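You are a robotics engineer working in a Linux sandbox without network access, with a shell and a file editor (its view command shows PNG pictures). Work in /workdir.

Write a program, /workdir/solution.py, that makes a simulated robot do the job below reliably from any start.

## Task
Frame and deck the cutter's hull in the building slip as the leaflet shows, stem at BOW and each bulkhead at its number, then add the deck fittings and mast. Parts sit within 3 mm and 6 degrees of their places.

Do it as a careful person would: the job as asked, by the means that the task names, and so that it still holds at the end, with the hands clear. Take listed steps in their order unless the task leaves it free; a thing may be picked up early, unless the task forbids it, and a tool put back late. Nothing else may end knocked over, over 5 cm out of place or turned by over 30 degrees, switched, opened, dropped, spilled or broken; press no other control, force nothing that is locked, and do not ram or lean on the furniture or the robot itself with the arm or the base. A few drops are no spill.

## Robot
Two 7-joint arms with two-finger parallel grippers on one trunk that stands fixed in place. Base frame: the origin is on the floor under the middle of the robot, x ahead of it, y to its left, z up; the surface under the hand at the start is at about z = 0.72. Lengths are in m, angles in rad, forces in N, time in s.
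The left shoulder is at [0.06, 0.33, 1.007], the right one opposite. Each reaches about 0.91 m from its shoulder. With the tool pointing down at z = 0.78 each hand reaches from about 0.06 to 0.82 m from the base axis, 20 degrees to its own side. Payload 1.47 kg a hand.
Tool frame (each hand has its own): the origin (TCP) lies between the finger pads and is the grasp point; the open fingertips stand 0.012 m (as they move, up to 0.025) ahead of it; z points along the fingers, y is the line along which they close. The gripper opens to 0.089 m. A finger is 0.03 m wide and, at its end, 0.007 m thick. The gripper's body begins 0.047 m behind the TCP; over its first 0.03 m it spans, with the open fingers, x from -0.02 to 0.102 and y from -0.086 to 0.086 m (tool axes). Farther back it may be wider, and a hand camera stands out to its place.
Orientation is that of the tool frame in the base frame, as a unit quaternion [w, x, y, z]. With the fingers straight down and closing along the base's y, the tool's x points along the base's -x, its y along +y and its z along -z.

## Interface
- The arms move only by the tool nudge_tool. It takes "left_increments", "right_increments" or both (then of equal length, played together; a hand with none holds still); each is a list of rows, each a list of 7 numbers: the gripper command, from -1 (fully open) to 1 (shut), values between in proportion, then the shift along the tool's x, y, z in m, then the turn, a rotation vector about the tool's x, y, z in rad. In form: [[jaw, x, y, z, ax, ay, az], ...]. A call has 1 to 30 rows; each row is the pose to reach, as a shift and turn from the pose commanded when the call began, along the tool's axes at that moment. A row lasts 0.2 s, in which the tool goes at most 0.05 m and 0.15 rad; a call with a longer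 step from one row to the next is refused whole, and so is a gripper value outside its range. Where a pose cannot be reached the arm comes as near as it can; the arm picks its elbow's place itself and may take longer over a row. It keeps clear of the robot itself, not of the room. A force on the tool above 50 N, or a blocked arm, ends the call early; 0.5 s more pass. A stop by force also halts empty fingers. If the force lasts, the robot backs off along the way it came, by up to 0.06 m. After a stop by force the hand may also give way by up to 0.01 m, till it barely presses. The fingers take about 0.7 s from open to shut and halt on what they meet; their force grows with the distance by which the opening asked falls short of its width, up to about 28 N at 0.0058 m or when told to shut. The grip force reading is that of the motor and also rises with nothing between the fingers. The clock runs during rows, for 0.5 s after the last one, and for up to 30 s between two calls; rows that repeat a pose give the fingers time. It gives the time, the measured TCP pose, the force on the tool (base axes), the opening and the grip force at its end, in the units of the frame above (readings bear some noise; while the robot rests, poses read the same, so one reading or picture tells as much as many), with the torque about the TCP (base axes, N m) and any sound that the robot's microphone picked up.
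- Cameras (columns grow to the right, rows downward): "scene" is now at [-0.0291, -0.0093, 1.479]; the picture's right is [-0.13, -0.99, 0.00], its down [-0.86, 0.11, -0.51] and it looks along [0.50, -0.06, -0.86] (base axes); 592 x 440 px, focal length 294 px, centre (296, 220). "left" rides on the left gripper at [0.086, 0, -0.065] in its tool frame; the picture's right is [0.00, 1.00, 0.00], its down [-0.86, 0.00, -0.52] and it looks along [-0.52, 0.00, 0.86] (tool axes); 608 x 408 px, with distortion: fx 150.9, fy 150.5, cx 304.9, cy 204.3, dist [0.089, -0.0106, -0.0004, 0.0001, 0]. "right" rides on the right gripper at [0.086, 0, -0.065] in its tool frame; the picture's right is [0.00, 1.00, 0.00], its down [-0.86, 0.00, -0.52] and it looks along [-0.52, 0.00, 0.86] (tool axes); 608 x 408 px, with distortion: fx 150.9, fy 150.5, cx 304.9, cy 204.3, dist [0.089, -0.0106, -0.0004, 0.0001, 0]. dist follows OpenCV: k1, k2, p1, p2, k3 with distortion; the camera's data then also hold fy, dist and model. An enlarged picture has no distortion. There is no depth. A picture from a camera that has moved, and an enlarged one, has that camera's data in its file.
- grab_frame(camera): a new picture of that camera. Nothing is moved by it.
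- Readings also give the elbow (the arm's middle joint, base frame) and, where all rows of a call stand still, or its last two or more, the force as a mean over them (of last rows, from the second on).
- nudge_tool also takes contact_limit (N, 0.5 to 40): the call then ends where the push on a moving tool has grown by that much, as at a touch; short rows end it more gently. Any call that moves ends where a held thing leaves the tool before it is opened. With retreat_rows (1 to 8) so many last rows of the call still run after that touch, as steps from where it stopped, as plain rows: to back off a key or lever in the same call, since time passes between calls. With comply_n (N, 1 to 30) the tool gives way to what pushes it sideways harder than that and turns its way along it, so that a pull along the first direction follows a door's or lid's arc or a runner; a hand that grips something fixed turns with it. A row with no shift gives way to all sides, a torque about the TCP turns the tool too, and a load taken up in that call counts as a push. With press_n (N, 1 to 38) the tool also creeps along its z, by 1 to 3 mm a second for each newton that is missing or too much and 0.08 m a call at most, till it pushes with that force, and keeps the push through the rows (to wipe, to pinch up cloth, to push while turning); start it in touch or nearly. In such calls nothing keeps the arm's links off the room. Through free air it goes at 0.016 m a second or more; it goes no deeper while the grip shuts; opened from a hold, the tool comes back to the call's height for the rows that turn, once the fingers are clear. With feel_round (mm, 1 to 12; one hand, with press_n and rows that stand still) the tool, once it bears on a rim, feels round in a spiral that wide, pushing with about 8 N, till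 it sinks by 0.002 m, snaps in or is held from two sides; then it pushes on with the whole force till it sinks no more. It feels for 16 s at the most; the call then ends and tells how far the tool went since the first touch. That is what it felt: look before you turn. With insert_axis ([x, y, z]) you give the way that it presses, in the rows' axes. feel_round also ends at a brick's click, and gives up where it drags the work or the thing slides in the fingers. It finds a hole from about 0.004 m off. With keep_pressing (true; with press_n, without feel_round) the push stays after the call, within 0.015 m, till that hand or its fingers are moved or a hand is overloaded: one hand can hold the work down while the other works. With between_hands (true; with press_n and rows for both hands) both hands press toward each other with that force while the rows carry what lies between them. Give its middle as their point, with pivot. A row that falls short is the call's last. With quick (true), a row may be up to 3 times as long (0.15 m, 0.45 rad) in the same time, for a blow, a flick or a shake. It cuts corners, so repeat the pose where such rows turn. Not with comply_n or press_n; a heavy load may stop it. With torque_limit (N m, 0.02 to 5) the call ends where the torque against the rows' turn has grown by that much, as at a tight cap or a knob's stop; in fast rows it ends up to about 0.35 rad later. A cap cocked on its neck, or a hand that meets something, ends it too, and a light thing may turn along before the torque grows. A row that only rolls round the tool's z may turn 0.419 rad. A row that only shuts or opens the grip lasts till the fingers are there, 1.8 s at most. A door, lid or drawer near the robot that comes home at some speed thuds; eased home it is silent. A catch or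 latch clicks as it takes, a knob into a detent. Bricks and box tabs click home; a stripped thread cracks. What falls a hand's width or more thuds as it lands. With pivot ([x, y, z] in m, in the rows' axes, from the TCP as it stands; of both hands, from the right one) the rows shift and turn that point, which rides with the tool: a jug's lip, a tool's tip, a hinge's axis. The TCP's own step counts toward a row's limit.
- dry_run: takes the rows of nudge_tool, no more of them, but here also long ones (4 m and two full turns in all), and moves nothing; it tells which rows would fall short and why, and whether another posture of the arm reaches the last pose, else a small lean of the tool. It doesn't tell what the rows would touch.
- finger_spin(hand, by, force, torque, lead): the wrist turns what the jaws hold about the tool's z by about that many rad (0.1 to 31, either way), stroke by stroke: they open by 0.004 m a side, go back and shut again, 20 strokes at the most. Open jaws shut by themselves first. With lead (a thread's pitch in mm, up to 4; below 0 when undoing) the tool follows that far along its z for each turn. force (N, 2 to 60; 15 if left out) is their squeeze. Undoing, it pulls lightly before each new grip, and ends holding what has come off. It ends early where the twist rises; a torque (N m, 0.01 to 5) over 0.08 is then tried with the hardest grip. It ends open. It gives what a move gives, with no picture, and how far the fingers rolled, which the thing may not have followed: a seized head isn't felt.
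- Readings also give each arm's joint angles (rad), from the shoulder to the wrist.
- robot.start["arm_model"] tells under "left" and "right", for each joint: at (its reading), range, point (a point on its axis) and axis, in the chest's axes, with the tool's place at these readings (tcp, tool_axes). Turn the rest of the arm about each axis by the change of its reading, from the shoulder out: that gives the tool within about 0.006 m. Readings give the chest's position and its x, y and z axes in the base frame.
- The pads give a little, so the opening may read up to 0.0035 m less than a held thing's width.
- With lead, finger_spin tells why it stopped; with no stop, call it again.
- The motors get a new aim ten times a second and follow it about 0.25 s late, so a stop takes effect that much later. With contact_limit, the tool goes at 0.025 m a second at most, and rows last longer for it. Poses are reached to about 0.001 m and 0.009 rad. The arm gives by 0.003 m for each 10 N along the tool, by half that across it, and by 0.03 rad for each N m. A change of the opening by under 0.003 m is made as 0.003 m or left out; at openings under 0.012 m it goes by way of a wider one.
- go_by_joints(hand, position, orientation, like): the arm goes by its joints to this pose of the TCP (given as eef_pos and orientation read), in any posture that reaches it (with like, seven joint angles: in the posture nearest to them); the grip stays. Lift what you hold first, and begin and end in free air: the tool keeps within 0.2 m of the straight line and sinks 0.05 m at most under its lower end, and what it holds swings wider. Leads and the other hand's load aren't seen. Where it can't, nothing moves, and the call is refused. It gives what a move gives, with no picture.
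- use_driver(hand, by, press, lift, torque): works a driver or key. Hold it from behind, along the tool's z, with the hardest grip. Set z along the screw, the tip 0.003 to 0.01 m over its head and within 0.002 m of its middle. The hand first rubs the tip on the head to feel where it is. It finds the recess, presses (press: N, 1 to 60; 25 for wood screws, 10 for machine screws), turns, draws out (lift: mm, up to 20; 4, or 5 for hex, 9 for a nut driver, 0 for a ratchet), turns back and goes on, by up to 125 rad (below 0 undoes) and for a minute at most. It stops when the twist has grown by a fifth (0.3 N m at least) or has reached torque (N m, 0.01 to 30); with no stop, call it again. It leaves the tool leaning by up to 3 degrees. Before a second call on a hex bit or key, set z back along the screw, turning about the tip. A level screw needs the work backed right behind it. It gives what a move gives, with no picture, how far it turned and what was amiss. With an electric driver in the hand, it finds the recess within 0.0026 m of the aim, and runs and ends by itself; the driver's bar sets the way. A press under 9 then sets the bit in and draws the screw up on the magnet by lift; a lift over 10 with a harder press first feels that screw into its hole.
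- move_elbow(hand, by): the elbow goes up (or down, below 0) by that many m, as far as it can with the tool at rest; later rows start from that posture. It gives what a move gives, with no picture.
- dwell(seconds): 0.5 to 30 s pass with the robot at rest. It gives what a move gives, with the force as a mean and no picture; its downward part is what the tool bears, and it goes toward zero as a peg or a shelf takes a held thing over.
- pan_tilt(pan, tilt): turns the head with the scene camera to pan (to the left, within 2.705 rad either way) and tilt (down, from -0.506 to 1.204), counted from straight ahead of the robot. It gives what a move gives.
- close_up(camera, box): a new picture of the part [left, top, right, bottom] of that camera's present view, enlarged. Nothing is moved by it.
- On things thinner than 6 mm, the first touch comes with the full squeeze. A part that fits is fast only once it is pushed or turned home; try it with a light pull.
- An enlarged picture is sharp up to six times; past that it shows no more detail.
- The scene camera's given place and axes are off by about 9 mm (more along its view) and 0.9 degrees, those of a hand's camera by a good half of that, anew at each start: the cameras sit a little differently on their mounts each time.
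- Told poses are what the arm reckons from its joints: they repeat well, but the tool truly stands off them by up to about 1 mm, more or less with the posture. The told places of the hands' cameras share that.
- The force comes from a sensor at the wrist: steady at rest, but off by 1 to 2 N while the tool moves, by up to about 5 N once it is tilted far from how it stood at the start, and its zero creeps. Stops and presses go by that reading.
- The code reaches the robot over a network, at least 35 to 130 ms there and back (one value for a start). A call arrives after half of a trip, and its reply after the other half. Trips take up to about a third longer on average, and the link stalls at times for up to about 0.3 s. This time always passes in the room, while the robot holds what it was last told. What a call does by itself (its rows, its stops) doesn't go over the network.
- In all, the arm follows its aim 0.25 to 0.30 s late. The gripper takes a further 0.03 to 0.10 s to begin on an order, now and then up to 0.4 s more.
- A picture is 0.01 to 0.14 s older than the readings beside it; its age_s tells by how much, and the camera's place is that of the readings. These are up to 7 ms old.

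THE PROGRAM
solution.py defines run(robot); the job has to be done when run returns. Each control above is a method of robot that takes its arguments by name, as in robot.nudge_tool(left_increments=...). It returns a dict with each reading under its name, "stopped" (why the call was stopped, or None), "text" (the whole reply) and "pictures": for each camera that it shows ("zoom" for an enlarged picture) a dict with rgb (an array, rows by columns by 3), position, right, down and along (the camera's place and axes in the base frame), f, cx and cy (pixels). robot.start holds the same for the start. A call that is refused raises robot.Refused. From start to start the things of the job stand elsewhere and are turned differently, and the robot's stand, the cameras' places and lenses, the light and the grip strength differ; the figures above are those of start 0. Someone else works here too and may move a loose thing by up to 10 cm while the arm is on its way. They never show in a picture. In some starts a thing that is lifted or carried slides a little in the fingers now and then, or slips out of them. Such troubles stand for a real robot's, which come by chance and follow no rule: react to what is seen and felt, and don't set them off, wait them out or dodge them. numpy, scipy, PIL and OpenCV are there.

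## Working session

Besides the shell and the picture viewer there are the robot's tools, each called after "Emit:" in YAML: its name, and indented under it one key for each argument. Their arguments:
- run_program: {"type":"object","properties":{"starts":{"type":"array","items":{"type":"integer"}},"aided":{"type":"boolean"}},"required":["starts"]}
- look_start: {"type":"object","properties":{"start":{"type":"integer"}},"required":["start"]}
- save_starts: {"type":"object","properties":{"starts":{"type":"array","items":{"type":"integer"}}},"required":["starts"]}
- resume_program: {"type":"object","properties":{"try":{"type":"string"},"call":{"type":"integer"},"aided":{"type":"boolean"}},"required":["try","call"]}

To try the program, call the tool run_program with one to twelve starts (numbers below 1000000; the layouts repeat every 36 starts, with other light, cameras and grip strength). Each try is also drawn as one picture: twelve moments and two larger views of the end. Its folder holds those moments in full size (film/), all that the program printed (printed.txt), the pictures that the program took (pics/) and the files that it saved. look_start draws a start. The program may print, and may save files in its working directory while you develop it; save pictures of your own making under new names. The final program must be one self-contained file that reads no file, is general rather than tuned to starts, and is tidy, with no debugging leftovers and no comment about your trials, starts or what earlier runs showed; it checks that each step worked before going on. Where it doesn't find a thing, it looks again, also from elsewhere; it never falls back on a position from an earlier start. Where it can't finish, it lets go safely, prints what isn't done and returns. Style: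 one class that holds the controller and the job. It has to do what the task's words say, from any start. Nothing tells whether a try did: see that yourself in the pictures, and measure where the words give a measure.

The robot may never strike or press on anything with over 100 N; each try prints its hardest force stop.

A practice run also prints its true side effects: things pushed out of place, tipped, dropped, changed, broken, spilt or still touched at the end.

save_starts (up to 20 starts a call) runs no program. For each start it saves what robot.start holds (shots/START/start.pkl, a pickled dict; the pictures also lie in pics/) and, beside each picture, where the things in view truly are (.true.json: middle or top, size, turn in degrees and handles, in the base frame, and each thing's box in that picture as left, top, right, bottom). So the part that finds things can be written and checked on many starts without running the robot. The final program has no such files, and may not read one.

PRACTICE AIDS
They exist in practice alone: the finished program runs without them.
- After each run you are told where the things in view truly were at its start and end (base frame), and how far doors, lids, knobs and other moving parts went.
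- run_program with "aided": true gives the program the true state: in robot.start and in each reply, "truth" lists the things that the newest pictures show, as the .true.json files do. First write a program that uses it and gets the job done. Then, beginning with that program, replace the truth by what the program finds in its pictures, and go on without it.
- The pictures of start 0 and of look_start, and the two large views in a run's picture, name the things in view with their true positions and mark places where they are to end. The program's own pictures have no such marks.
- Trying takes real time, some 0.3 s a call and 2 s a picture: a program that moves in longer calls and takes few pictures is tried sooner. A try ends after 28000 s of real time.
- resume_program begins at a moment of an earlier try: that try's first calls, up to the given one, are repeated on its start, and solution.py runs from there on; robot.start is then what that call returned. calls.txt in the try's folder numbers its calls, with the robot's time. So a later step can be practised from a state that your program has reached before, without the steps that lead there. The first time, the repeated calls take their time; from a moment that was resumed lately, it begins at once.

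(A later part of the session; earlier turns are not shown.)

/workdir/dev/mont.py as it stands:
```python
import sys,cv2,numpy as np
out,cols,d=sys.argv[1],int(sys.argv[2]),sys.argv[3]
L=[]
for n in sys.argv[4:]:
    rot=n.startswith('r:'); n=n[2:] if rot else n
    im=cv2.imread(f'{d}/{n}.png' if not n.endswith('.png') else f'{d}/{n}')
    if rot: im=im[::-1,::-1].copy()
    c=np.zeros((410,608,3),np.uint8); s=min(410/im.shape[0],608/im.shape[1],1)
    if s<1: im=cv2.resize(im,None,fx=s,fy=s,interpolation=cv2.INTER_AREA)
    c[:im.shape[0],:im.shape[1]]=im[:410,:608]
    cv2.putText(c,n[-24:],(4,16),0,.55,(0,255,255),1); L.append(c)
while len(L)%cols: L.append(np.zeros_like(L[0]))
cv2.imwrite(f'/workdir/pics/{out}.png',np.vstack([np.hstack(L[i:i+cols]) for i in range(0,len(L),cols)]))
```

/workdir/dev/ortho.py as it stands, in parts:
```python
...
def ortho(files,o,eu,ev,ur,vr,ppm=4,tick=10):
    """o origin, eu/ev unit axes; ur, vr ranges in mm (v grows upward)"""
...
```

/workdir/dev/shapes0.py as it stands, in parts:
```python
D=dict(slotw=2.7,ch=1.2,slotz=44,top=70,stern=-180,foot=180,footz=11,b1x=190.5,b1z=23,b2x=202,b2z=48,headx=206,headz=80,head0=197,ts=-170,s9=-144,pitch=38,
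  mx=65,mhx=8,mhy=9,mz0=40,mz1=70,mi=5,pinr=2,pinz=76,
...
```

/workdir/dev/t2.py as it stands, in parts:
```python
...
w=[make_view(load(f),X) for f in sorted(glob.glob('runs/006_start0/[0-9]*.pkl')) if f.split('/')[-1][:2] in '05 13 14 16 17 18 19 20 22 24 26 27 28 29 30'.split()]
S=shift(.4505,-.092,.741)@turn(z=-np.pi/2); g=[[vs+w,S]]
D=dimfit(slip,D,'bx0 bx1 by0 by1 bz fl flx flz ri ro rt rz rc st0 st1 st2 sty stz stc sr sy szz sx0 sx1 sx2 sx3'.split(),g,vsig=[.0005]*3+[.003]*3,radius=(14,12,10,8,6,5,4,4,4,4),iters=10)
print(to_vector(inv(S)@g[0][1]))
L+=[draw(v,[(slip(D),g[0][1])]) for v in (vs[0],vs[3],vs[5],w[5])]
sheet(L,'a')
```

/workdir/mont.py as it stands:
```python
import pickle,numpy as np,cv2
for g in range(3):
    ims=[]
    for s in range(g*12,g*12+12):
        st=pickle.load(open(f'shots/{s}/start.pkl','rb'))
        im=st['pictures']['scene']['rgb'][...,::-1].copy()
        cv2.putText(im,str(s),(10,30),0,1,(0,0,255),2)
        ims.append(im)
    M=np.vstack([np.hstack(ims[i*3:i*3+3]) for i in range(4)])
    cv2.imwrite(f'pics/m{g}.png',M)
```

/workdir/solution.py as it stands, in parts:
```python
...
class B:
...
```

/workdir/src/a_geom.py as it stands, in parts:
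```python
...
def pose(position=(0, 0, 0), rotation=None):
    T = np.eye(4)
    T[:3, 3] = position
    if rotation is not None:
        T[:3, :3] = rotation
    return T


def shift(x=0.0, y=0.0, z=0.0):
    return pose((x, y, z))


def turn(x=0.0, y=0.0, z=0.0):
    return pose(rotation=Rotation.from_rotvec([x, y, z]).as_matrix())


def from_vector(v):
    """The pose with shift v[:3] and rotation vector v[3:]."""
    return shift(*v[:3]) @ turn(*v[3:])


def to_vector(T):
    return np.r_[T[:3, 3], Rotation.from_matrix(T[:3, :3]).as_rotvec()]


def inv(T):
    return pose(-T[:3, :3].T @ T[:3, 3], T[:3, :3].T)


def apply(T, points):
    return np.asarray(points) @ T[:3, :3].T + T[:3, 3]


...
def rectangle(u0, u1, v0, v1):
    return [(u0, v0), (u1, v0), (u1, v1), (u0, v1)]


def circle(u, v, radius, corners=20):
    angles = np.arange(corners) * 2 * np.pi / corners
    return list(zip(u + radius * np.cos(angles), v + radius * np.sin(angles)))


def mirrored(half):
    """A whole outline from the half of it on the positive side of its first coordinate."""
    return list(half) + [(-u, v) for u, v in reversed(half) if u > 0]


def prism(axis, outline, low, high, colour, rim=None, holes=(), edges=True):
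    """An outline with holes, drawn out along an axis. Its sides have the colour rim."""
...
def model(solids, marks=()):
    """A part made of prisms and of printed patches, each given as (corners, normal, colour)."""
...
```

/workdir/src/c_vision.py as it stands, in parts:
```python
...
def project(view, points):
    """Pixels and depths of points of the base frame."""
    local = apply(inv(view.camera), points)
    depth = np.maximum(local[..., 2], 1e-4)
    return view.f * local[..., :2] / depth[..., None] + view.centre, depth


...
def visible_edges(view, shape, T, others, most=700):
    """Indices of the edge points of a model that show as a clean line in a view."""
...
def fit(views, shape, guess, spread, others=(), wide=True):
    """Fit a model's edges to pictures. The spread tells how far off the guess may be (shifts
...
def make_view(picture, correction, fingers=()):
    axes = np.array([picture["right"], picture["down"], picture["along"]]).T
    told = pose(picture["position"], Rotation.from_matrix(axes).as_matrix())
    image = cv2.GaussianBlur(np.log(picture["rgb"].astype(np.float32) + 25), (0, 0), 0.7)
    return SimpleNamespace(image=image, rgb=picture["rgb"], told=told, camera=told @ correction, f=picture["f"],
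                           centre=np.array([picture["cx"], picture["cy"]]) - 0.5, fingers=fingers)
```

View /workdir/pics/a.png

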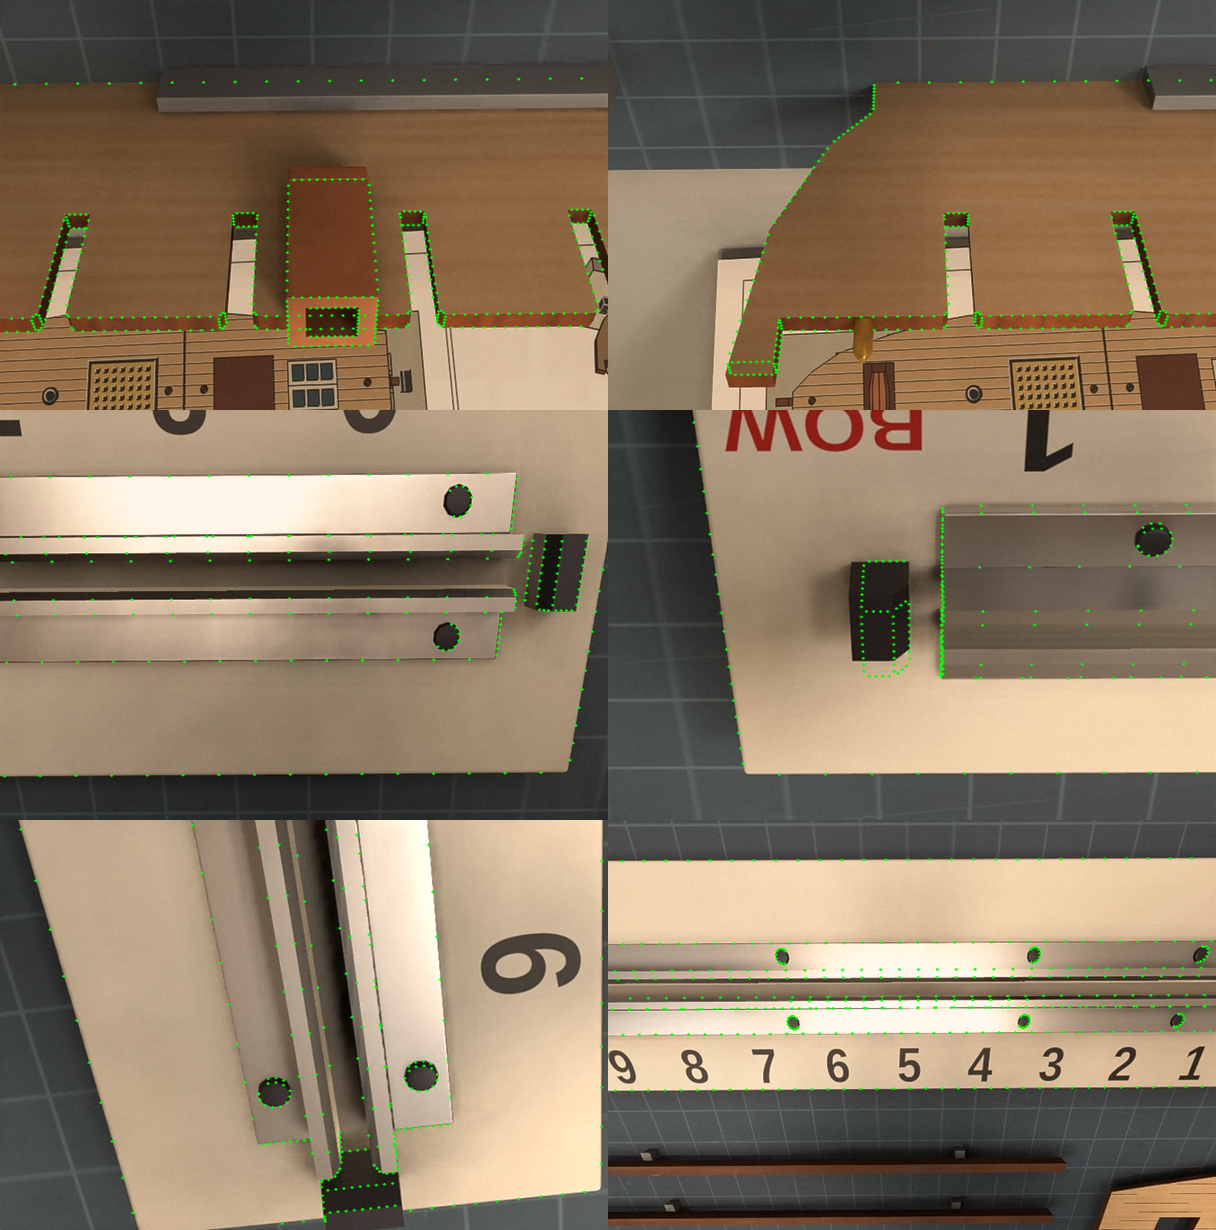

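```bash
cd /workdir; sed -i 's/^  bx0=.*/  bx0=-197,bx1=213,by0=-45,by1=45,bz=16,fl=18,flx=175,flz=2,ri=2.75,ro=7,rt=4.25,rz=13.5,rc=10.5,st0=180.5,st1=183,st2=190.5,sty=7,stz=10,stc=6.5,sr=2.9,sy=13,szz=3.5,sx0=-163,sx1=-49,sx2=65,sx3=141)/; s/headz=80/headz=82/; s/mhx=8/mhx=9/; s/mz0=40/mz0=36/; s/mi=5,/mi=5.3,/' dev/shapes0.py; sed -i 's/-.092,.741/-.0925,.745/; s/radius=(14,12,10,8,6,5,4,4,4,4)/radius=(8,8,6,6,6,5,4,4,4,4)/; s/^L=\[draw.*/L=[]/; s/(vs\[0\],vs\[3\],vs\[5\],w\[5\])/(vs[0],vs[3],vs[4],vs[2])/' dev/t2.py; python3 dev/t2.py
```

```text
slotw=2.78(0.02) ch=1.20(0.03) slotz=43.78(0.20) top=69.74(0.24) foot=179.94(0.57) footz=10.94(0.59) b1x=190.04(0.89) b1z=22.13(1.18) b2x=202.08(0.62) b2z=48.13(0.96) headx=206.09(0.57) headz=81.66(0.29) head0=197.10(0.55) ts=-170.03(0.09) s9=-144.05(0.13) pitch=38.01(0.05) mx=64.99(0.37) mhx=9.04(0.04) mhy=9.08(0.06) mz0=36.10(0.26) mz1=69.78(0.25) mi=5.35(0.05)
share 0.92 rms 0.41
[ 0.      0.      0.0003 -0.0048  0.0009 -0.0006]
bx0=-196.76(0.25) bx1=212.79(0.28) by0=-45.03(0.08) by1=44.70(0.09) bz=13.46(0.30) fl=17.87(0.04) flx=174.94(0.21) flz=1.93(0.09) ri=2.71(0.04) ro=7.07(0.02) rt=4.23(0.02) rz=13.34(0.09) rc=10.11(0.26) st0=180.42(0.22) st1=182.97(0.23) st2=189.96(0.23) sty=6.97(0.05) stz=9.09(0.11) stc=5.69(0.18) sr=2.84(0.03) sy=13.00(0.04) szz=3.40(0.12) sx0=-163.04(0.21) sx1=-48.89(0.20) sx2=64.87(0.17) sx3=140.87(0.19)
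share 0.85 rms 0.51
[-0.0009 -0.0004 -0.0001  0.0057  0.002   0.0006]
```

View /workdir/pics/a.png

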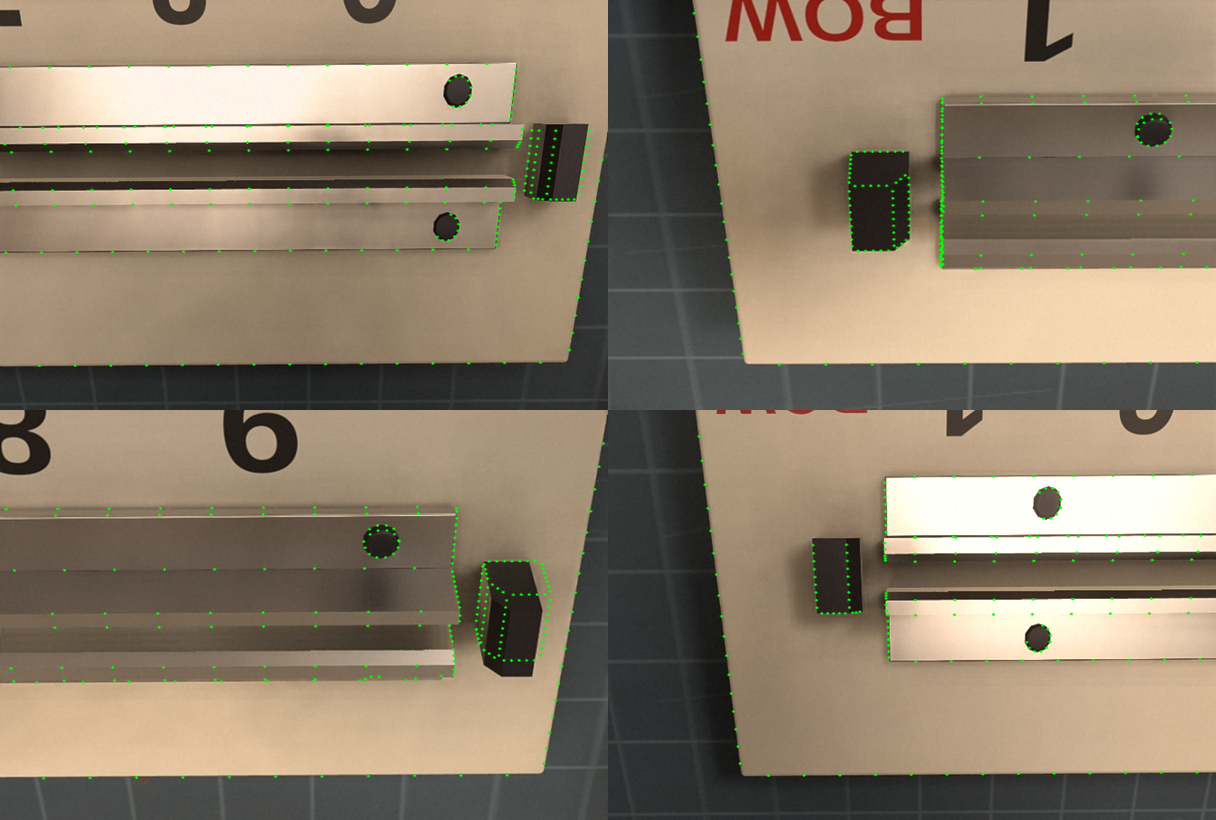

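```bash
cd /workdir; cat > src/b_kit.py <<'E'


# ---------------------------------------------------------------- the kit (mm; x to the bow, z up)

SLOTS = {number: 198.0 - 38 * number for number in range(1, 10)}
TRANSOM_SLOT = -170.0
BEAMS = {1: 62, 2: 84, 3: 100, 4: 110, 5: 114, 6: 106, 7: 96, 8: 88, 9: 76}
SHEER = 70.0
MAST_AT = 65.0


def slip_model():
    rail = [(2.75, 0), (17.9, 0), (17.9, 2), (7.05, 2), (7.05, 13.4), (4.25, 13.4), (2.75, 10.3)]
    solids = [box(-197, 213, -44.9, 44.9, -13.5, 0, "white"),
              prism("y", [(180.5, 0), (190, 0), (190, 9), (183, 9), (180.5, 5.8)], -7, 7, "black"),
              prism("y", [(-180.5, 0), (-188, 0), (-188, 13.2), (-183, 13.2), (-180.5, 10)], -7, 7, "black")]
    for side in (1, -1):
        solids.append(prism("x", [(side * y, z) for y, z in rail], -175, 175, "metal"))
        solids += [prism("z", circle(x, side * 13, 2.85, 12), 2, 3.4, "black") for x in (-163, -49, 65, 141)]
    return model(solids)


def notch(middle, half, top, floor, chamfer):
    """The corners of a slot with a chamfered mouth, from its positive side to its negative one."""
    lip = top - np.sign(top - floor) * chamfer
    return [(middle + half + chamfer, top), (middle + half, lip), (middle + half, floor),
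            (middle - half, floor), (middle - half, lip), (middle - half - chamfer, top)]


def keel_model():
    outline = [(-180, SHEER), (-180, 0), (180, 0), (180, 11), (190, 22.2), (202, 48.2), (206, 82), (197, 82),
               (197, SHEER)]
    for x in [*SLOTS.values(), TRANSOM_SLOT]:
        outline += notch(x, 2.77, SHEER, 44, 1.2)
    step = rectangle(MAST_AT - 5.35, MAST_AT + 5.35, -5.35, 5.35)
    return model([prism("y", outline, -2.5, 2.5, "ply", "edge"),
                  box(MAST_AT - 9, MAST_AT + 9, -9, 9, 36.2, SHEER, "edge", holes=[step]),
                  *[prism("z", circle(x, 0, 2), SHEER, 78, "brass", edges=False) for x in (-158, -43, -19, 180)]])


def bulkhead_model(beam):
    """Its origin is the middle of its top edge."""
    curve = [(0.15, -54), (0.32, -51.5), (0.54, -45), (0.72, -37), (0.86, -27), (0.96, -16), (1, -7), (1, 0)]
    half = [(0, -26), (2.75, -26), (2.75, -52.8), (3.95, -54)] + [(u * beam / 2, v) for u, v in curve]
    return model([prism("x", mirrored(half + notch(20, 3.25, 0, -10, 1)), -2.5, 2.5, "ply", "edge")])


# ---------------------------------------------------------------- the robot's build

SHOULDERS = {"left": np.array([0.06, 0.33, 1.007]), "right": np.array([0.06, -0.33, 1.007])}
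OPEN = 0.0887
MOUNT = pose((0.086, 0, -0.065), Rotation.from_matrix([[0, -0.8564, -0.5163], [1, 0, 0],
                                                       [0, -0.5163, 0.8564]]).as_matrix())


def fingertip(opening):
    """How far the fingertips stand ahead of the TCP: they swing on 55 mm links."""
    return np.sqrt(0.055 ** 2 - (0.0355 - (OPEN - opening) / 2) ** 2) - 0.030


def fingers_model(opening):
    inner, tip = opening / 2 / MM + 0.2, fingertip(opening) / MM + 1.5
    outline = [(inner, tip), (inner + 9, tip), (inner + 22, tip - 40), (inner + 50, -50), (inner, -50)]
    return model([prism("x", [(side * y, z) for y, z in outline], -17, 17, "black") for side in (1, -1)])


def pointing_down(position, azimuth):
    """The tool pose with the fingers straight down and the hand's camera toward an azimuth."""
    return pose(position) @ turn(z=azimuth) @ turn(x=np.pi)


def wrap(angle):
    return (angle + np.pi) % (2 * np.pi) - np.pi


def heading(hand, position):
    return np.arctan2(*(position - SHOULDERS[hand])[1::-1])


def wrist_turn(hand, T):
    """The last joint's angle from the middle of its range, with the elbow up."""
    return wrap(np.arctan2(T[1, 0] - T[0, 1] * T[2, 2] ** 0, T[0, 0] - T[1, 1]) * 0
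                + np.arctan2(T[1, 0] + T[0, 1], T[0, 0] - T[1, 1]) - heading(hand, T[:3, 3]))


def stretch(hand, T):
    """The distance from shoulder to wrist at a tool pose."""
    shoulder = apply(inv(T), SHOULDERS[hand])
    return np.hypot(np.hypot(*shoulder[:2]) - 0.076, shoulder[2] + 0.247)


def ease(hand, T):
    """The room (m) that an arm has left to its limits at a tool pose; below 0 it cannot get there."""
    span = stretch(hand, T)
    return min(0.645 - span, span - 0.19, 0.15 * (2.85 - abs(wrist_turn(hand, T))))
E
python3 - <<'E'
import re
s=open('/workdir/src/b_kit.py').read()
s=s.replace('''wrap(np.arctan2(T[1, 0] - T[0, 1] * T[2, 2] ** 0, T[0, 0] - T[1, 1]) * 0
                + np.arctan2(T[1, 0] + T[0, 1], T[0, 0] - T[1, 1]) - heading(hand, T[:3, 3]))''','wrap(azimuth_of(T) - heading(hand, T[:3, 3]))')
s=s.replace('''def wrap(angle):''','''def azimuth_of(T):
    return np.arctan2(T[1, 0] + T[0, 1], T[0, 0] - T[1, 1])


def wrap(angle):''')
open('/workdir/src/b_kit.py','w').write(s)
E
cat > src/d_arm.py <<'E'


class Shipwright:
    """Drives the robot and builds the hull."""

    def __init__(self, robot):
        self.robot = robot
        self.state = robot.start
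        self.opening = {hand: OPEN for hand in SHOULDERS}
        self.correction = {camera: np.eye(4) for camera in ("left", "right", "scene")}

    # ------------------------------------------------------------ moving

    def tool(self, hand):
        w, x, y, z = self.state[hand + "_orientation"]
        return pose(self.state[hand + "_eef_pos"], Rotation.from_quat([x, y, z, w]).as_matrix())

    def width(self, hand):
        return self.state[hand + "_gripper_width"]

    def force(self, hand):
        return np.array(self.state[hand + "_contact_force"])

    def follow(self, hand, path, **options):
        """Take a tool through poses, a row each. Tells whether no call was cut short."""
        jaw = float(np.clip(1 - 2 * self.opening[hand] / OPEN, -1, 1))
        for first in range(0, len(path), 20):
            here = inv(self.tool(hand))
            rows = [[jaw, *map(float, to_vector(here @ T))] for T in path[first:first + 20]]
            self.state = self.robot.nudge_tool(**{hand + "_increments": rows}, **options)
            if self.state["stopped"]:
                return False
        return True

    def line(self, hand, start, goal, step=0.04):
        """Poses along a straight line; the wrist turns the way round that its range allows."""
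        tilts = [to_vector(turn(z=-azimuth_of(T)) @ pose(rotation=T[:3, :3]) @ turn(x=np.pi))[3:]
                 for T in (start, goal)]
        turns = [wrist_turn(hand, T) for T in (start, goal)]
        direct = abs(turns[1] - turns[0]) > np.pi and gap(start, goal)[1] < 0.3
        turns[1] = turns[0] + wrap(turns[1] - turns[0]) if direct else turns[1]
        for count in range(1, 400):
            path = [start]
            for s in np.arange(1, count + 1) / count:
                position = start[:3, 3] + s * (goal - start)[:3, 3]
                azimuth = heading(hand, position) + turns[0] + s * (turns[1] - turns[0])
                tilt = tilts[0] + s * (tilts[1] - tilts[0])
                path.append(pose(position) @ turn(z=azimuth) @ turn(*tilt) @ turn(x=np.pi))
            if np.all(np.array([gap(a, b) for a, b in zip(path, path[1:])]) <= (step, 0.13)):
                return path[1:]

    def move(self, hand, *goals, step=0.04, **options):
        path = [self.tool(hand)]
        for goal in goals:
            path += self.line(hand, path[-1], goal, step)
        return self.follow(hand, path[1:], **options)

    def settle(self, hand, goal, tolerance=0.0003):
        """Trim the tool onto a pose that it has nearly reached."""
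        for _ in range(3):
            distance, angle = gap(self.tool(hand), goal)
            if distance < tolerance and angle < 0.003:
                break
            self.move(hand, goal, goal)

    def grip(self, hand, opening):
        self.opening[hand] = opening
        self.follow(hand, [self.tool(hand)] * 2)

    def reset_posture(self, hand, goal):
        """Go by the joints to a pose, into the posture with the elbow up."""
        mirror = 1 if hand == "right" else -1
        like = [mirror * heading(hand, goal[:3, 3]), 0.0, 0.0, 2.2, 0.0, 1.0, -mirror * wrist_turn(hand, goal)]
        x, y, z, w = Rotation.from_matrix(goal[:3, :3]).as_quat()
        self.state = self.robot.go_by_joints(hand=hand, position=goal[:3, 3].tolist(),
                                             orientation=[w, x, y, z], like=list(map(float, like)))

    # ------------------------------------------------------------ looking

    def picture(self, hand, points, margin=0.006):
        """An enlarged picture of a hand's camera that takes in some points."""
        lens = self.robot.start["pictures"][hand]
        local = apply(inv(self.tool(hand) @ MOUNT @ self.correction[hand]), points)
        local = local[local[:, 2] > 0.02]
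        flat = local[:, :2] / local[:, 2:]
        flat = np.clip(np.r_[flat - margin / local[:, 2:], flat + margin / local[:, 2:]], (-1.7, -1.2), (1.7, 1.2))
        low, high = flat.min(0), flat.max(0)
        middle, half = (low + high) / 2, np.maximum((high - low) / 2, (0.3, 0.2))
        half = max(half / (1, 0.67)) * np.array([1, 0.67])
        middle = np.clip(middle, np.minimum(half - (1.7, 1.2), 0), np.maximum((1.7, 1.2) - half, 0))
        rim = middle + half * np.array([(-1, 0), (1, 0), (0, -1), (0, 1)])
        square = np.sum(rim ** 2, 1, keepdims=True)
        pixels = rim * (1 + lens["dist"][0] * square + lens["dist"][1] * square ** 2) * lens["f"]
        pixels = np.clip(pixels + (lens["cx"], lens["cy"]), 0, lens["rgb"].shape[1::-1])
        window = [int(round(value)) for value in (*pixels.min(0), *pixels.max(0))]
        zoom = self.robot.close_up(camera=hand, box=window)["pictures"]["zoom"]
        view = make_view(zoom, self.correction[hand])
        view.tool = view.told @ inv(MOUNT)
        view.fingers = [(fingers_model(self.width(hand)), view.tool)]
        return view
E
cat > dev/dbg.py <<'E'


import pickle, time
np.set_printoptions(suppress=True, linewidth=200, precision=4, legacy='1.25')
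def vs(T):
    v = to_vector(T); return '[%.2f %.2f %.2f | %.2f %.2f %.2f]' % (*(v[:3] * 1000), *np.degrees(v[3:]))
def draw(view, items, others=()):
    im = np.ascontiguousarray(view.rgb[..., ::-1]).copy()
    for shape, T in items:
        k = visible_edges(view, shape, T, [o for o in list(others) + list(items) if o[0] is not shape or o[1] is not T], 1500)
        for u, v in project(view, apply(T, shape.points[k]))[0]: cv2.circle(im, (int(u * 16), int(v * 16)), 10, (0, 255, 0), -1, cv2.LINE_AA, 4)
    return im
def keep(name, view, items=(), **more):
    cv2.imwrite(name + '.png', draw(view, items))
    d = {k: v for k, v in vars(view).items() if k not in ('image', 'fingers')}
    pickle.dump({**d, **more}, open(name + '.pkl', 'wb'))
E
cat > dev/e1.py <<'E'
def run(robot):
    w=Shipwright(robot)
    w.correction['right']=from_vector(np.array([-.4,-.6,12.6,2.5,0,6.5])/1000)
    w.correction['left']=from_vector(np.array([5,-1.2,-2.7,9,-2.5,-7.5])/1000)
    print(MOUNT, inv(w.tool('right'))@make_view(robot.start['pictures']['right'],np.eye(4)).told)
    w.reset_posture('left',pointing_down([.36,.42,1.0],-1.2)); print(w.state['text'])
    h='right'
    w.reset_posture(h,pointing_down([.42,-.2,1.0],-np.pi/2)); print(w.state[h+'_joint angles'])
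    keel,slip=keel_model(),slip_model()
    K=shift(.548,-.092,.729)@turn(z=-np.pi/2); S=shift(.4501,-.0916,.745)@turn(z=-np.pi/2)
    G=pointing_down([.010,0,.070-.028+.0246],np.pi)
    w.opening[h]=.02
    w.move(h,shift(z=.12)@K@G,shift(z=.05)@K@G)
    v=w.picture(h,apply(K,[[-.12,-.02,.07],[.05,.02,.07]])); f=fit([v],keel,K,[.001,.001,.001,.01,.003,.003]); print('keel',vs(inv(K)@f.pose),f.share,f.count); keep('k0',v,[(keel,f.pose)])
    K=f.pose
    w.move(h,K@G); w.settle(h,K@G); print('at',vs(inv(K@G)@w.tool(h)),w.force(h))
    w.grip(h,0); print(w.state['text'])
    w.move(h,shift(z=.02)@K@G,step=.005,contact_limit=10); print(w.state['stopped'],w.force(h),w.width(h))
    w.move(h,shift(z=.06)@K@G,shift(z=.045)@S@G,shift(z=.022)@S@G); w.state=robot.dwell(seconds=.5); print(w.force(h),w.state[h+'_wrist_torque'])
    v=w.picture(h,apply(S,[[-.13,-.05,.0],[.2,.05,.09]]))
    f=fit([v],keel,v.tool@inv(G),[.001,.0005,.001,.005,.01,.003]); print('inhand',vs(G@inv(v.tool)@f.pose),f.share,f.count)
    f2=fit([v],slip,S,[.001,.001,.001,.003,.003,.003],[(keel,f.pose)]); print('slip',vs(inv(S)@f2.pose),f2.share,f2.count); keep('k1',v,[(keel,f.pose),(slip,f2.pose)])
    G=inv(f.pose)@v.tool; S=f2.pose
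    w.move(h,shift(z=.016)@S@G); w.settle(h,shift(z=.016)@S@G)
    for z in(.012,.009,.006,.003,.001,0,-.001,-.002):
        w.move(h,shift(z=z)@S@G,contact_limit=15); print(z,vs(inv(S)@w.tool(h)@inv(G)),w.force(h),w.state[h+'_wrist_torque'],w.state['stopped'],[l for l in w.state['text'].split('\n') if 'sound' in l or 'heard' in l or 'click' in l])
    print(w.state['text'])
    w.grip(h,.02); w.move(h,shift(z=.05)@S@G)
    v=w.picture(h,apply(S,[[-.13,-.05,.0],[.2,.05,.07]]))
    f=fit([v],keel,S,[.001,.0005,.001,.02,.003,.003]); f2=fit([v],slip,S,[.001,.001,.001,.003,.003,.003],[(keel,f.pose)]); print('seated',vs(inv(f2.pose)@f.pose),f.share,vs(inv(S)@f2.pose)); keep('k2',v,[(keel,f.pose),(slip,f2.pose)])
    w.move(h,pointing_down([.36,-.3,.95],0))
    h='left'; b=bulkhead_model(96); B=shift(.49,.245,.783)
    G=pointing_down([0,-.024,-.022+.0246],np.pi/2)
    G=pointing_down([0,.024,-.022+.0246],-np.pi/2)
    w.opening[h]=.018
    w.move(h,shift(z=.14)@B@G,shift(z=.035)@B@G)
    v=w.picture(h,apply(B,b.corners)); f=fit([v],b,B,[.001,.001,.001,.01,.01,.01]); print('bulk',vs(inv(B)@f.pose),f.share,f.count); keep('b0',v,[(b,f.pose)]); B=f.pose
    w.move(h,B@G); w.settle(h,B@G); print('at',vs(inv(B@G)@w.tool(h)),w.force(h))
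    w.grip(h,0); print(w.width(h),w.force(h))
    w.move(h,shift(z=.03)@B@G,step=.005,contact_limit=10); print(w.state['stopped'],w.force(h),w.width(h))
    T=S@shift(SLOTS[7]*MM,0,.07)@turn(z=np.pi)
    w.move(h,shift(z=.12)@B@G,shift(z=.09)@T@G,shift(z=.062)@T@G); print(w.state[h+'_joint angles'])
    v=w.picture(h,apply(T,[[-.05,-.05,.062],[.05,.05,.062],[-.05,0,-.07],[.05,0,-.07]]))
    f=fit([v],b,v.tool@inv(G),[.0005,.001,.001,.02,.005,.005]); print('inhand',vs(G@inv(v.tool)@f.pose),f.share,f.count,np.sqrt(np.diag(np.linalg.inv(f.information)))*1000)
    f2=fit([v],keel,S,[.001,.001,.001,.01,.003,.003],[(b,f.pose)]); print('keel',vs(inv(S)@f2.pose),f2.share,f2.count,np.sqrt(np.diag(np.linalg.inv(f2.information)))*1000); keep('b1',v,[(b,f.pose),(keel,f2.pose)])
    G=inv(f.pose)@v.tool; T=f2.pose@shift(SLOTS[7]*MM,0,.07)@turn(z=np.pi)
    w.move(h,shift(z=.057)@T@G); w.settle(h,shift(z=.057)@T@G)
    for z in(.052,.047,.035,.027,.022,.015,.008,.003,.001,0,-.001,-.002):
        w.move(h,shift(z=z)@T@G,contact_limit=15); print(z,vs(inv(T)@w.tool(h)@inv(G)),w.force(h),w.state[h+'_wrist_torque'],w.state['stopped'],[l for l in w.state['text'].split('\n') if 'sound' in l or 'heard' in l or 'click' in l])
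    w.grip(h,.016); w.move(h,shift(z=.04)@T@G)
    v=w.picture(h,apply(T,[[-.05,-.05,0],[.05,.05,0],[-.05,0,-.07],[.05,0,-.07]]))
    f=fit([v],b,T,[.0005,.001,.001,.02,.01,.01],[(keel,S)]); print('seated',vs(inv(T)@f.pose),f.share); keep('b2',v,[(b,f.pose),(keel,f2.pose)])
E
cat > mk.sh <<'E'
#!/bin/bash
cd /workdir; cat src/[a-z]_*.py "$@" > solution.py; python3 -c "import ast;ast.parse(open('solution.py').read())"
E
chmod +x mk.sh; ./mk.sh dev/dbg.py dev/e1.py
```

```text
(no output)
```

Emit:
run_program:
  starts: [0]
  aided: true

```text
start 0: the program ran to its end; ended at 74 s after 59 calls; force stops 0; side effects: none; picture: runs/007_start0/film.png
truly, at the start (base frame, m): false keel middle [0.548, -0.105, 0.77], turned -90.0 degrees; bulkhead middle [0.388, 0.245, 0.756], turned 0.0 degrees; bulkhead middle [0.524, 0.245, 0.756], turned 0.0 degrees; bulkhead middle [0.286, 0.245, 0.756], turned 0.0 degrees; bulkhead middle [0.456, 0.245, 0.756], turned 0.0 degrees; bulkhead middle [0.558, 0.245, 0.756], turned 0.0 degrees; bulkhead middle [0.354, 0.245, 0.756], turned 0.0 degrees; bulkhead middle [0.49, 0.245, 0.756], turned 0.0 degrees; bulkhead middle [0.32, 0.245, 0.756], turned 0.0 degrees; bulkhead middle [0.422, 0.245, 0.756], turned 0.0 degrees; transom middle [0.515, 0.143, 0.756], turned -90.0 degrees; deck stringer middle [0.358, -0.032, 0.742], turned -90.0 degrees; deck stringer middle [0.32, -0.032, 0.742], turned -90.0 degrees; aft deck middle [0.307, -0.303, 0.743], turned -90.0 degrees; fore deck middle [0.462, -0.462, 0.743], turned 0.0 degrees; skylight middle [0.227, 0.038, 0.736], turned 18.0 degrees
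truly, at the end (base frame, m): false keel middle [0.448, -0.105, 0.786], turned -90.0 degrees; bulkhead middle [0.388, 0.245, 0.756], turned 0.0 degrees; bulkhead middle [0.524, 0.245, 0.756], turned 0.0 degrees; bulkhead middle [0.286, 0.245, 0.756], turned 0.0 degrees; bulkhead middle [0.456, 0.245, 0.756], turned 0.0 degrees; bulkhead middle [0.558, 0.245, 0.756], turned 0.0 degrees; bulkhead middle [0.354, 0.245, 0.756], turned 0.0 degrees; bulkhead middle [0.447, -0.024, 0.788], turned 90.0 degrees; bulkhead middle [0.32, 0.245, 0.756], turned 0.0 degrees; bulkhead middle [0.422, 0.245, 0.756], turned 0.0 degrees; transom middle [0.515, 0.143, 0.756], turned -90.0 degrees; deck stringer middle [0.358, -0.032, 0.742], turned -90.0 degrees; deck stringer middle [0.32, -0.032, 0.742], turned -90.0 degrees; aft deck middle [0.307, -0.303, 0.743], turned -90.0 degrees; fore deck middle [0.462, -0.462, 0.743], turned 0.0 degrees; skylight middle [0.227, 0.038, 0.736], turned 18.0 degrees
 [-1.  -2.6  7.8] [0.0, 0.06, 0.06] None []
time: 35.6
left_eef_pos: [0.3598, 0.42, 1.0]
left_orientation: [0.001, 0.826, -0.564, 0.001]
left_contact_force: [0.1, 0.1, -0.3]
left_wrist_torque: [-0.01, 0.03, -0.01]
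left_gripper_width: 0.0887
left_finger_force: 0.1
left_joint angles: [-0.276, -0.564, -0.014, 2.459, -0.005, 1.246, -1.485]
left_elbow: [-0.0479, 0.3001, 1.283]
right_eef_pos: [0.4508, -0.1019, 0.8113]
right_orientation: [-0.001, 0.707, 0.707, -0.004]
right_contact_force: [-1.0, -2.6, 7.8]
right_wrist_torque: [0.0, 0.06, 0.06]
right_gripper_width: 0.0051
right_finger_force: 27.0
right_joint angles: [0.433, 0.199, 0.096, 2.29, -0.033, 0.661, -1.018]
right_elbow: [0.1569, -0.28, 1.2839]
right joints allow a turn about the tool's z of: [4.189, -2.094]
chest position: [0.0, 0.0002, 1.0068]
chest axes: [[1.0, 0.0, 0.0001], [0.0, 1.0, 0.0], [-0.0001, 0.0, 1.0]]
head pan, tilt: [-0.127, 1.04]
seated [0.09 -0.23 0.61 | 0.30 0.15 0.13] 0.8438643 [0.18 -0.09 -0.19 | 0.01 0.05 -0.01]
bulk [-2.08 -0.55 1.31 | -0.60 -0.07 0.20] 0.923408 88
at [0.28 0.73 -0.54 | 0.17 0.29 0.28] [ 0.1 -0.1  0.2]
0.0047 [2.7 0.1 0.1]
None [0.  0.2 0. ] 0.0047
[0.326, 0.248, 0.471, 2.026, -0.143, 0.897, 0.866]
inhand [-0.77 0.33 0.10 | 0.18 -0.46 0.15] 0.713812 115 [0.0236 0.0676 0.118  2.6195 3.73   0.7838]
keel [0.97 -1.34 0.09 | 0.54 0.13 0.03] 0.87057257 551 [0.0619 0.1181 0.093  1.913  1.3013 0.6347]
0.052 [-0.11 -1.81 54.99 | -0.38 0.20 -0.21] [0.7 1.4 3.5] [0.07, -0.04, 0.04] None []
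0.047 [0.33 0.81 43.98 | 0.42 -0.03 -0.10] [ 0.2  0.1 -0.1] [-0.01, 0.04, 0.0] None []
0.035 [-0.09 -0.24 35.66 | -0.03 0.09 -0.10] [0.3 0.  0.1] [0.0, 0.06, 0.0] None []
0.027 [-0.20 0.24 26.56 | -0.03 0.09 -0.10] [ 0.2 -0.1 -0.3] [0.02, 0.03, 0.01] None []
0.022 [-0.15 0.36 22.41 | -0.15 -0.37 0.47] [ 0.4  0.2 -0.1] [-0.03, 0.07, 0.0] None []
0.015 [0.48 -0.86 14.65 | -0.03 0.09 -0.10] [-0.1  0.2 -0.1] [-0.02, -0.01, -0.01] None []
0.008 [-0.28 -0.60 8.11 | 0.31 0.09 0.01] [ 1.4  0.7 -0.3] [-0.01, -0.06, 0.02] None []
0.003 [-0.08 -0.18 3.50 | -0.15 -0.03 0.02] [ 2.5 -0.3  0.2] [-0.02, -0.14, 0.01] None []
0.001 [-0.28 0.04 1.25 | -0.26 -0.03 0.02] [2.7 0.2 1.7] [-0.02, -0.11, 0.02] None []
0 [-0.28 0.14 1.26 | -0.26 -0.03 0.02] [1.5 0.8 3.9] [0.01, -0.19, 0.03] None []
-0.001 [-0.39 0.06 1.07 | 0.20 0.09 0.01] [0.9 0.6 6.9] [0.05, -0.16, 0.01] None []
-0.002 [-0.28 0.36 0.47 | 0.20 -0.03 0.01] [-1.9  2.4 11.4] [0.06, -0.17, 0.04] None []
seated [-0.09 3.18 -0.84 | 1.62 0.04 0.09] 0.8827351
```

```bash
cd /workdir; grep -v -E "^(left|right|chest|head|time)" runs/007_start0/printed.txt | head -40; python3 dev/mont.py a 2 runs/007_start0 k0 k1 k2 b0 b1 b2
```

```text
[[ 0.     -0.8564 -0.5163  0.086 ]
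 [ 1.      0.      0.      0.    ]
 [ 0.     -0.5163  0.8564 -0.065 ]
 [ 0.      0.      0.      1.    ]] [[-0.0007 -0.8562 -0.5167  0.0864]
 [ 1.     -0.0009  0.0003 -0.0004]
 [-0.0007 -0.5167  0.8562 -0.0652]
 [ 0.      0.      0.      1.    ]]
[0.286, -0.318, 0.052, 2.269, 0.019, 1.185, 1.901]
keel [0.20 -0.51 0.26 | 0.06 0.06 -0.02] 0.95984113 257
at [0.36 -0.22 0.15 | -0.02 0.02 0.15] [-0.1 -0.2 -0.1]
None [ 0.  -0.1 -0.8] 0.0047
[ 0.3 -0.3 -0.7] [0.05, 0.05, 0.0]
inhand [-0.14 0.15 0.73 | 0.13 0.25 -0.05] 0.9037863 234
slip [0.18 -0.20 -0.05 | -0.07 -0.05 -0.00] 0.9159351 135
0.012 [-0.51 0.48 12.57 | 0.11 0.21 0.27] [ 0.2 -0.1 -0.8] [0.03, 0.0, 0.0] None []
0.009 [0.36 -0.20 8.62 | 0.27 -0.11 0.11] [ 0.5 -0.4 -0.8] [-0.01, 0.0, -0.07] None []
0.006 [-0.14 -0.25 6.22 | -0.37 -0.11 0.11] [ 1.3  0.1 -0.6] [0.03, -0.05, 0.02] None []
0.003 [-0.05 0.11 2.00 | 0.19 -0.19 0.11] [ 0.1 -0.3 -0.5] [0.04, 0.02, 0.01] None []
0.001 [-0.21 0.45 1.99 | 0.36 0.30 -0.22] [-0.1 -0.4 -0.6] [-0.03, 0.04, 0.1] None []
0 [0.37 0.10 0.44 | -0.37 0.05 -0.14] [-0.1 -1.2  2. ] [0.17, 0.0, 0.08] None []
-0.001 [0.36 0.24 0.43 | 0.19 -0.03 -0.05] [-0.5 -1.9  4.8] [-0.11, 0.04, -0.01] None []
-0.002 [0.27 0.57 0.44 | -0.21 0.05 -0.05] [-1.  -2.6  7.8] [0.0, 0.06, 0.06] None []
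seated [0.09 -0.23 0.61 | 0.30 0.15 0.13] 0.8438643 [0.18 -0.09 -0.19 | 0.01 0.05 -0.01]
bulk [-2.08 -0.55 1.31 | -0.60 -0.07 0.20] 0.923408 88
at [0.28 0.73 -0.54 | 0.17 0.29 0.28] [ 0.1 -0.1  0.2]
0.0047 [2.7 0.1 0.1]
None [0.  0.2 0. ] 0.0047
[0.326, 0.248, 0.471, 2.026, -0.143, 0.897, 0.866]
inhand [-0.77 0.33 0.10 | 0.18 -0.46 0.15] 0.713812 115 [0.0236 0.0676 0.118  2.6195 3.73   0.7838]
keel [0.97 -1.34 0.09 | 0.54 0.13 0.03] 0.87057257 551 [0.0619 0.1181 0.093  1.913  1.3013 0.6347]
0.052 [-0.11 -1.81 54.99 | -0.38 0.20 -0.21] [0.7 1.4 3.5] [0.07, -0.04, 0.04] None []
0.047 [0.33 0.81 43.98 | 0.42 -0.03 -0.10] [ 0.2  0.1 -0.1] [-0.01, 0.04, 0.0] None []
0.035 [-0.09 -0.24 35.66 | -0.03 0.09 -0.10] [0.3 0.  0.1] [0.0, 0.06, 0.0] None []
0.027 [-0.20 0.24 26.56 | -0.03 0.09 -0.10] [ 0.2 -0.1 -0.3] [0.02, 0.03, 0.01] None []
0.022 [-0.15 0.36 22.41 | -0.15 -0.37 0.47] [ 0.4  0.2 -0.1] [-0.03, 0.07, 0.0] None []
0.015 [0.48 -0.86 14.65 | -0.03 0.09 -0.10] [-0.1  0.2 -0.1] [-0.02, -0.01, -0.01] None []
0.008 [-0.28 -0.60 8.11 | 0.31 0.09 0.01] [ 1.4  0.7 -0.3] [-0.01, -0.06, 0.02] None []
0.003 [-0.08 -0.18 3.50 | -0.15 -0.03 0.02] [ 2.5 -0.3  0.2] [-0.02, -0.14, 0.01] None []
0.001 [-0.28 0.04 1.25 | -0.26 -0.03 0.02] [2.7 0.2 1.7] [-0.02, -0.11, 0.02] None []
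0 [-0.28 0.14 1.26 | -0.26 -0.03 0.02] [1.5 0.8 3.9] [0.01, -0.19, 0.03] None []
```

View /workdir/pics/a.png

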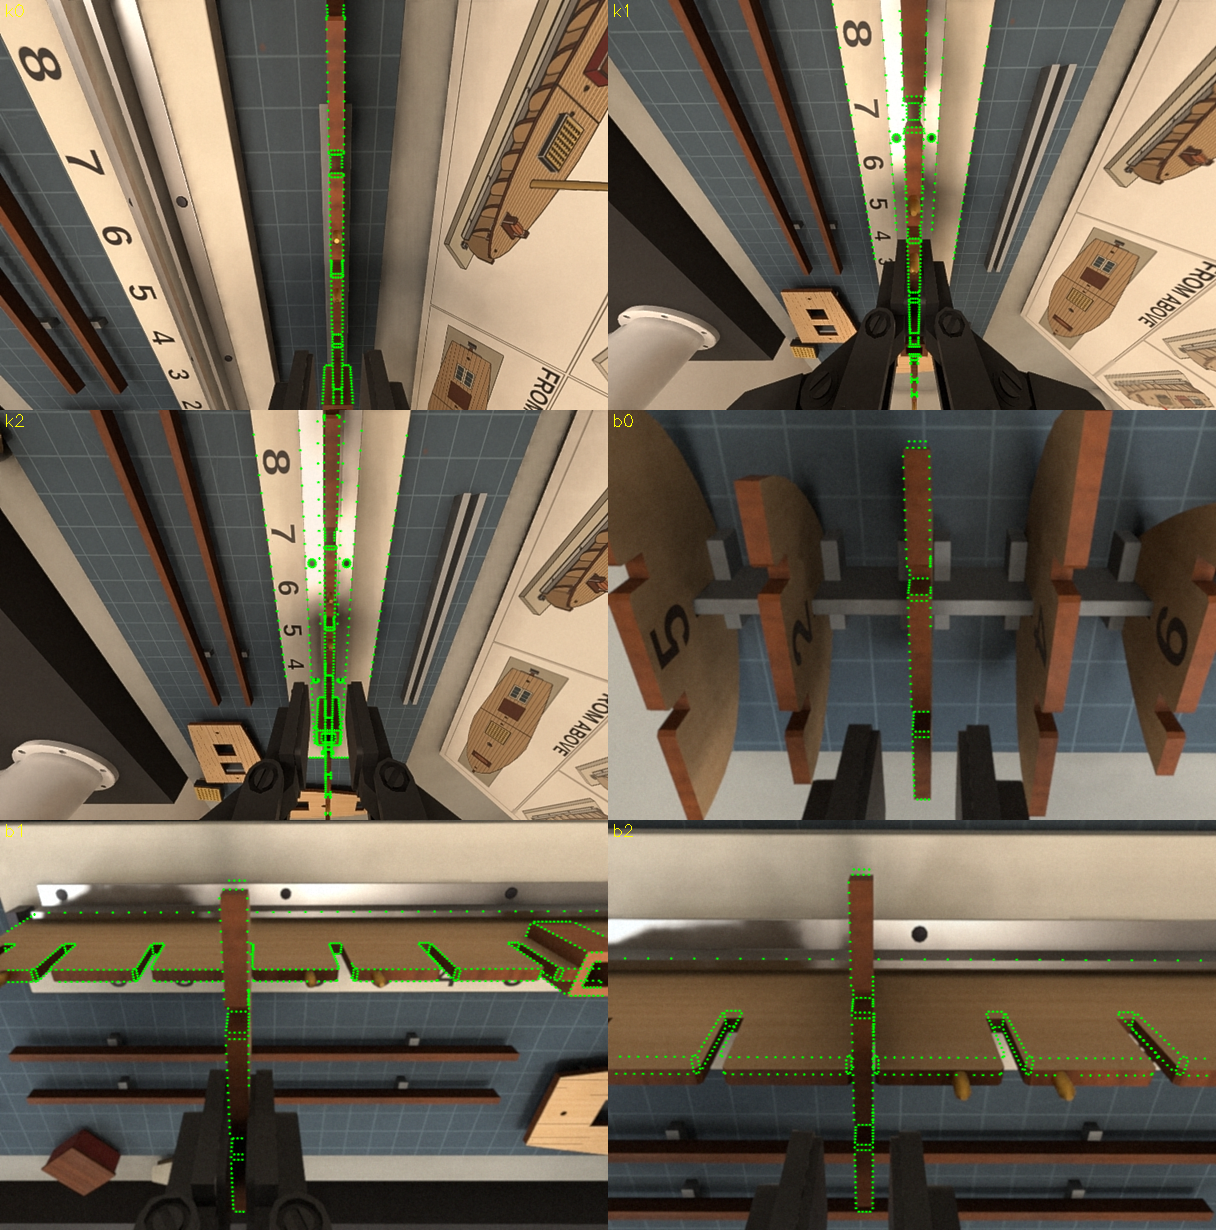

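```bash
cd /workdir
cat > dev/e2.py <<'E'
def run(robot):
    w=Shipwright(robot)
    w.correction['right']=from_vector(np.array([-.4,-.6,12.6,2.5,0,6.5])/1000)
    w.correction['left']=from_vector(np.array([5,-1.2,-2.7,9,-2.5,-7.5])/1000)
    w.reset_posture('left',pointing_down([.36,.42,1.0],-1.2))
    h='right'; P=pointing_down([.43,-.1,.9],0)
    w.reset_posture(h,pointing_down([.42,-.1,1.0],0))
    cmd=[pointing_down([.42,-.1,1.0],0)]
    def go(goal,n=1,hold=0,**o):
        rows=[[-1.,*map(float,to_vector(inv(cmd[0])@goal)*i/n)] for i in range(1,n+1)]; rows+=rows[-1:]*hold
        w.state=robot.nudge_tool(right_increments=rows,**o); cmd[0]=goal
        return vs(inv(goal)@w.tool(h))
    def dw(t=.5):
        w.state=robot.dwell(seconds=t); return vs(inv(cmd[0])@w.tool(h))
    print('first',vs(inv(cmd[0])@w.tool(h)),dw())
    print('big',go(P,3),dw(),dw(),dw(),dw(2))
    for d in [(0,0,-.03),(0,0,-.003),(0,0,-.003),(0,0,-.003),(0,0,-.003),(.0005,0,0),(.0005,0,0),(-.0005,0,0),(-.0005,0,0),(0,.0005,0),(0,.0005,0),(0,-.0005,0),(0,-.0005,0),(0,0,0),(0,0,0),(0,0,.04)]:
        print(d,go(shift(*d)@cmd[0]),dw())
    for d in [(0,0,-.02),(0,0,-.003),(0,0,-.003),(0,0,-.003),(0,0,-.003),(0,0,.03)]:
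        print('CL',d,go(shift(*d)@cmd[0],contact_limit=10),dw(),w.state['time'])
    for d in [(0,0,-.02),(0,0,-.005),(0,0,.025)]:
        print('comply',d,go(shift(*d)@cmd[0],n=5,comply_n=1),dw(),w.state['time'])
    S=shift(.4501,-.0916,.745)@turn(z=-np.pi/2); slip=slip_model()
    for h,y,park in(('right',-.12,[.36,-.42,1.]),('left',-.04,[.36,.42,1.])):
        if h=='left': w.move(h,pointing_down([.42,y,.95],-1.57))
        i=0
        for az,tilt,dx,dy in [(-1.57,0,0,0),(-1.57,.45,0,0),(-1.57,-.3,0,0),(0,0,-.06,0),(0,.45,-.06,0),(1.57,0,0,0),(1.57,.45,0,0),(1.57,-.3,0,0)]:
            T=pointing_down([.45+dx,y+dy,.88],az)@turn(y=tilt)
            if ease(h,T)<0: print('skip',az); continue
            w.move(h,T); w.state=robot.dwell(seconds=.5)
            v=w.picture(h,apply(S,slip.corners)); f=fit([v],slip,S,[.001,.001,.001,.005,.005,.005]); print(h,az,tilt,vs(inv(S)@f.pose),f.share,w.state[h+'_joint angles']); keep(f'{h}{i}',v,[(slip,f.pose)],width=w.width(h)); i+=1
        w.move(h,pointing_down(park,0))
E
./mk.sh dev/dbg.py dev/e2.py
```

```text
(no output)
```

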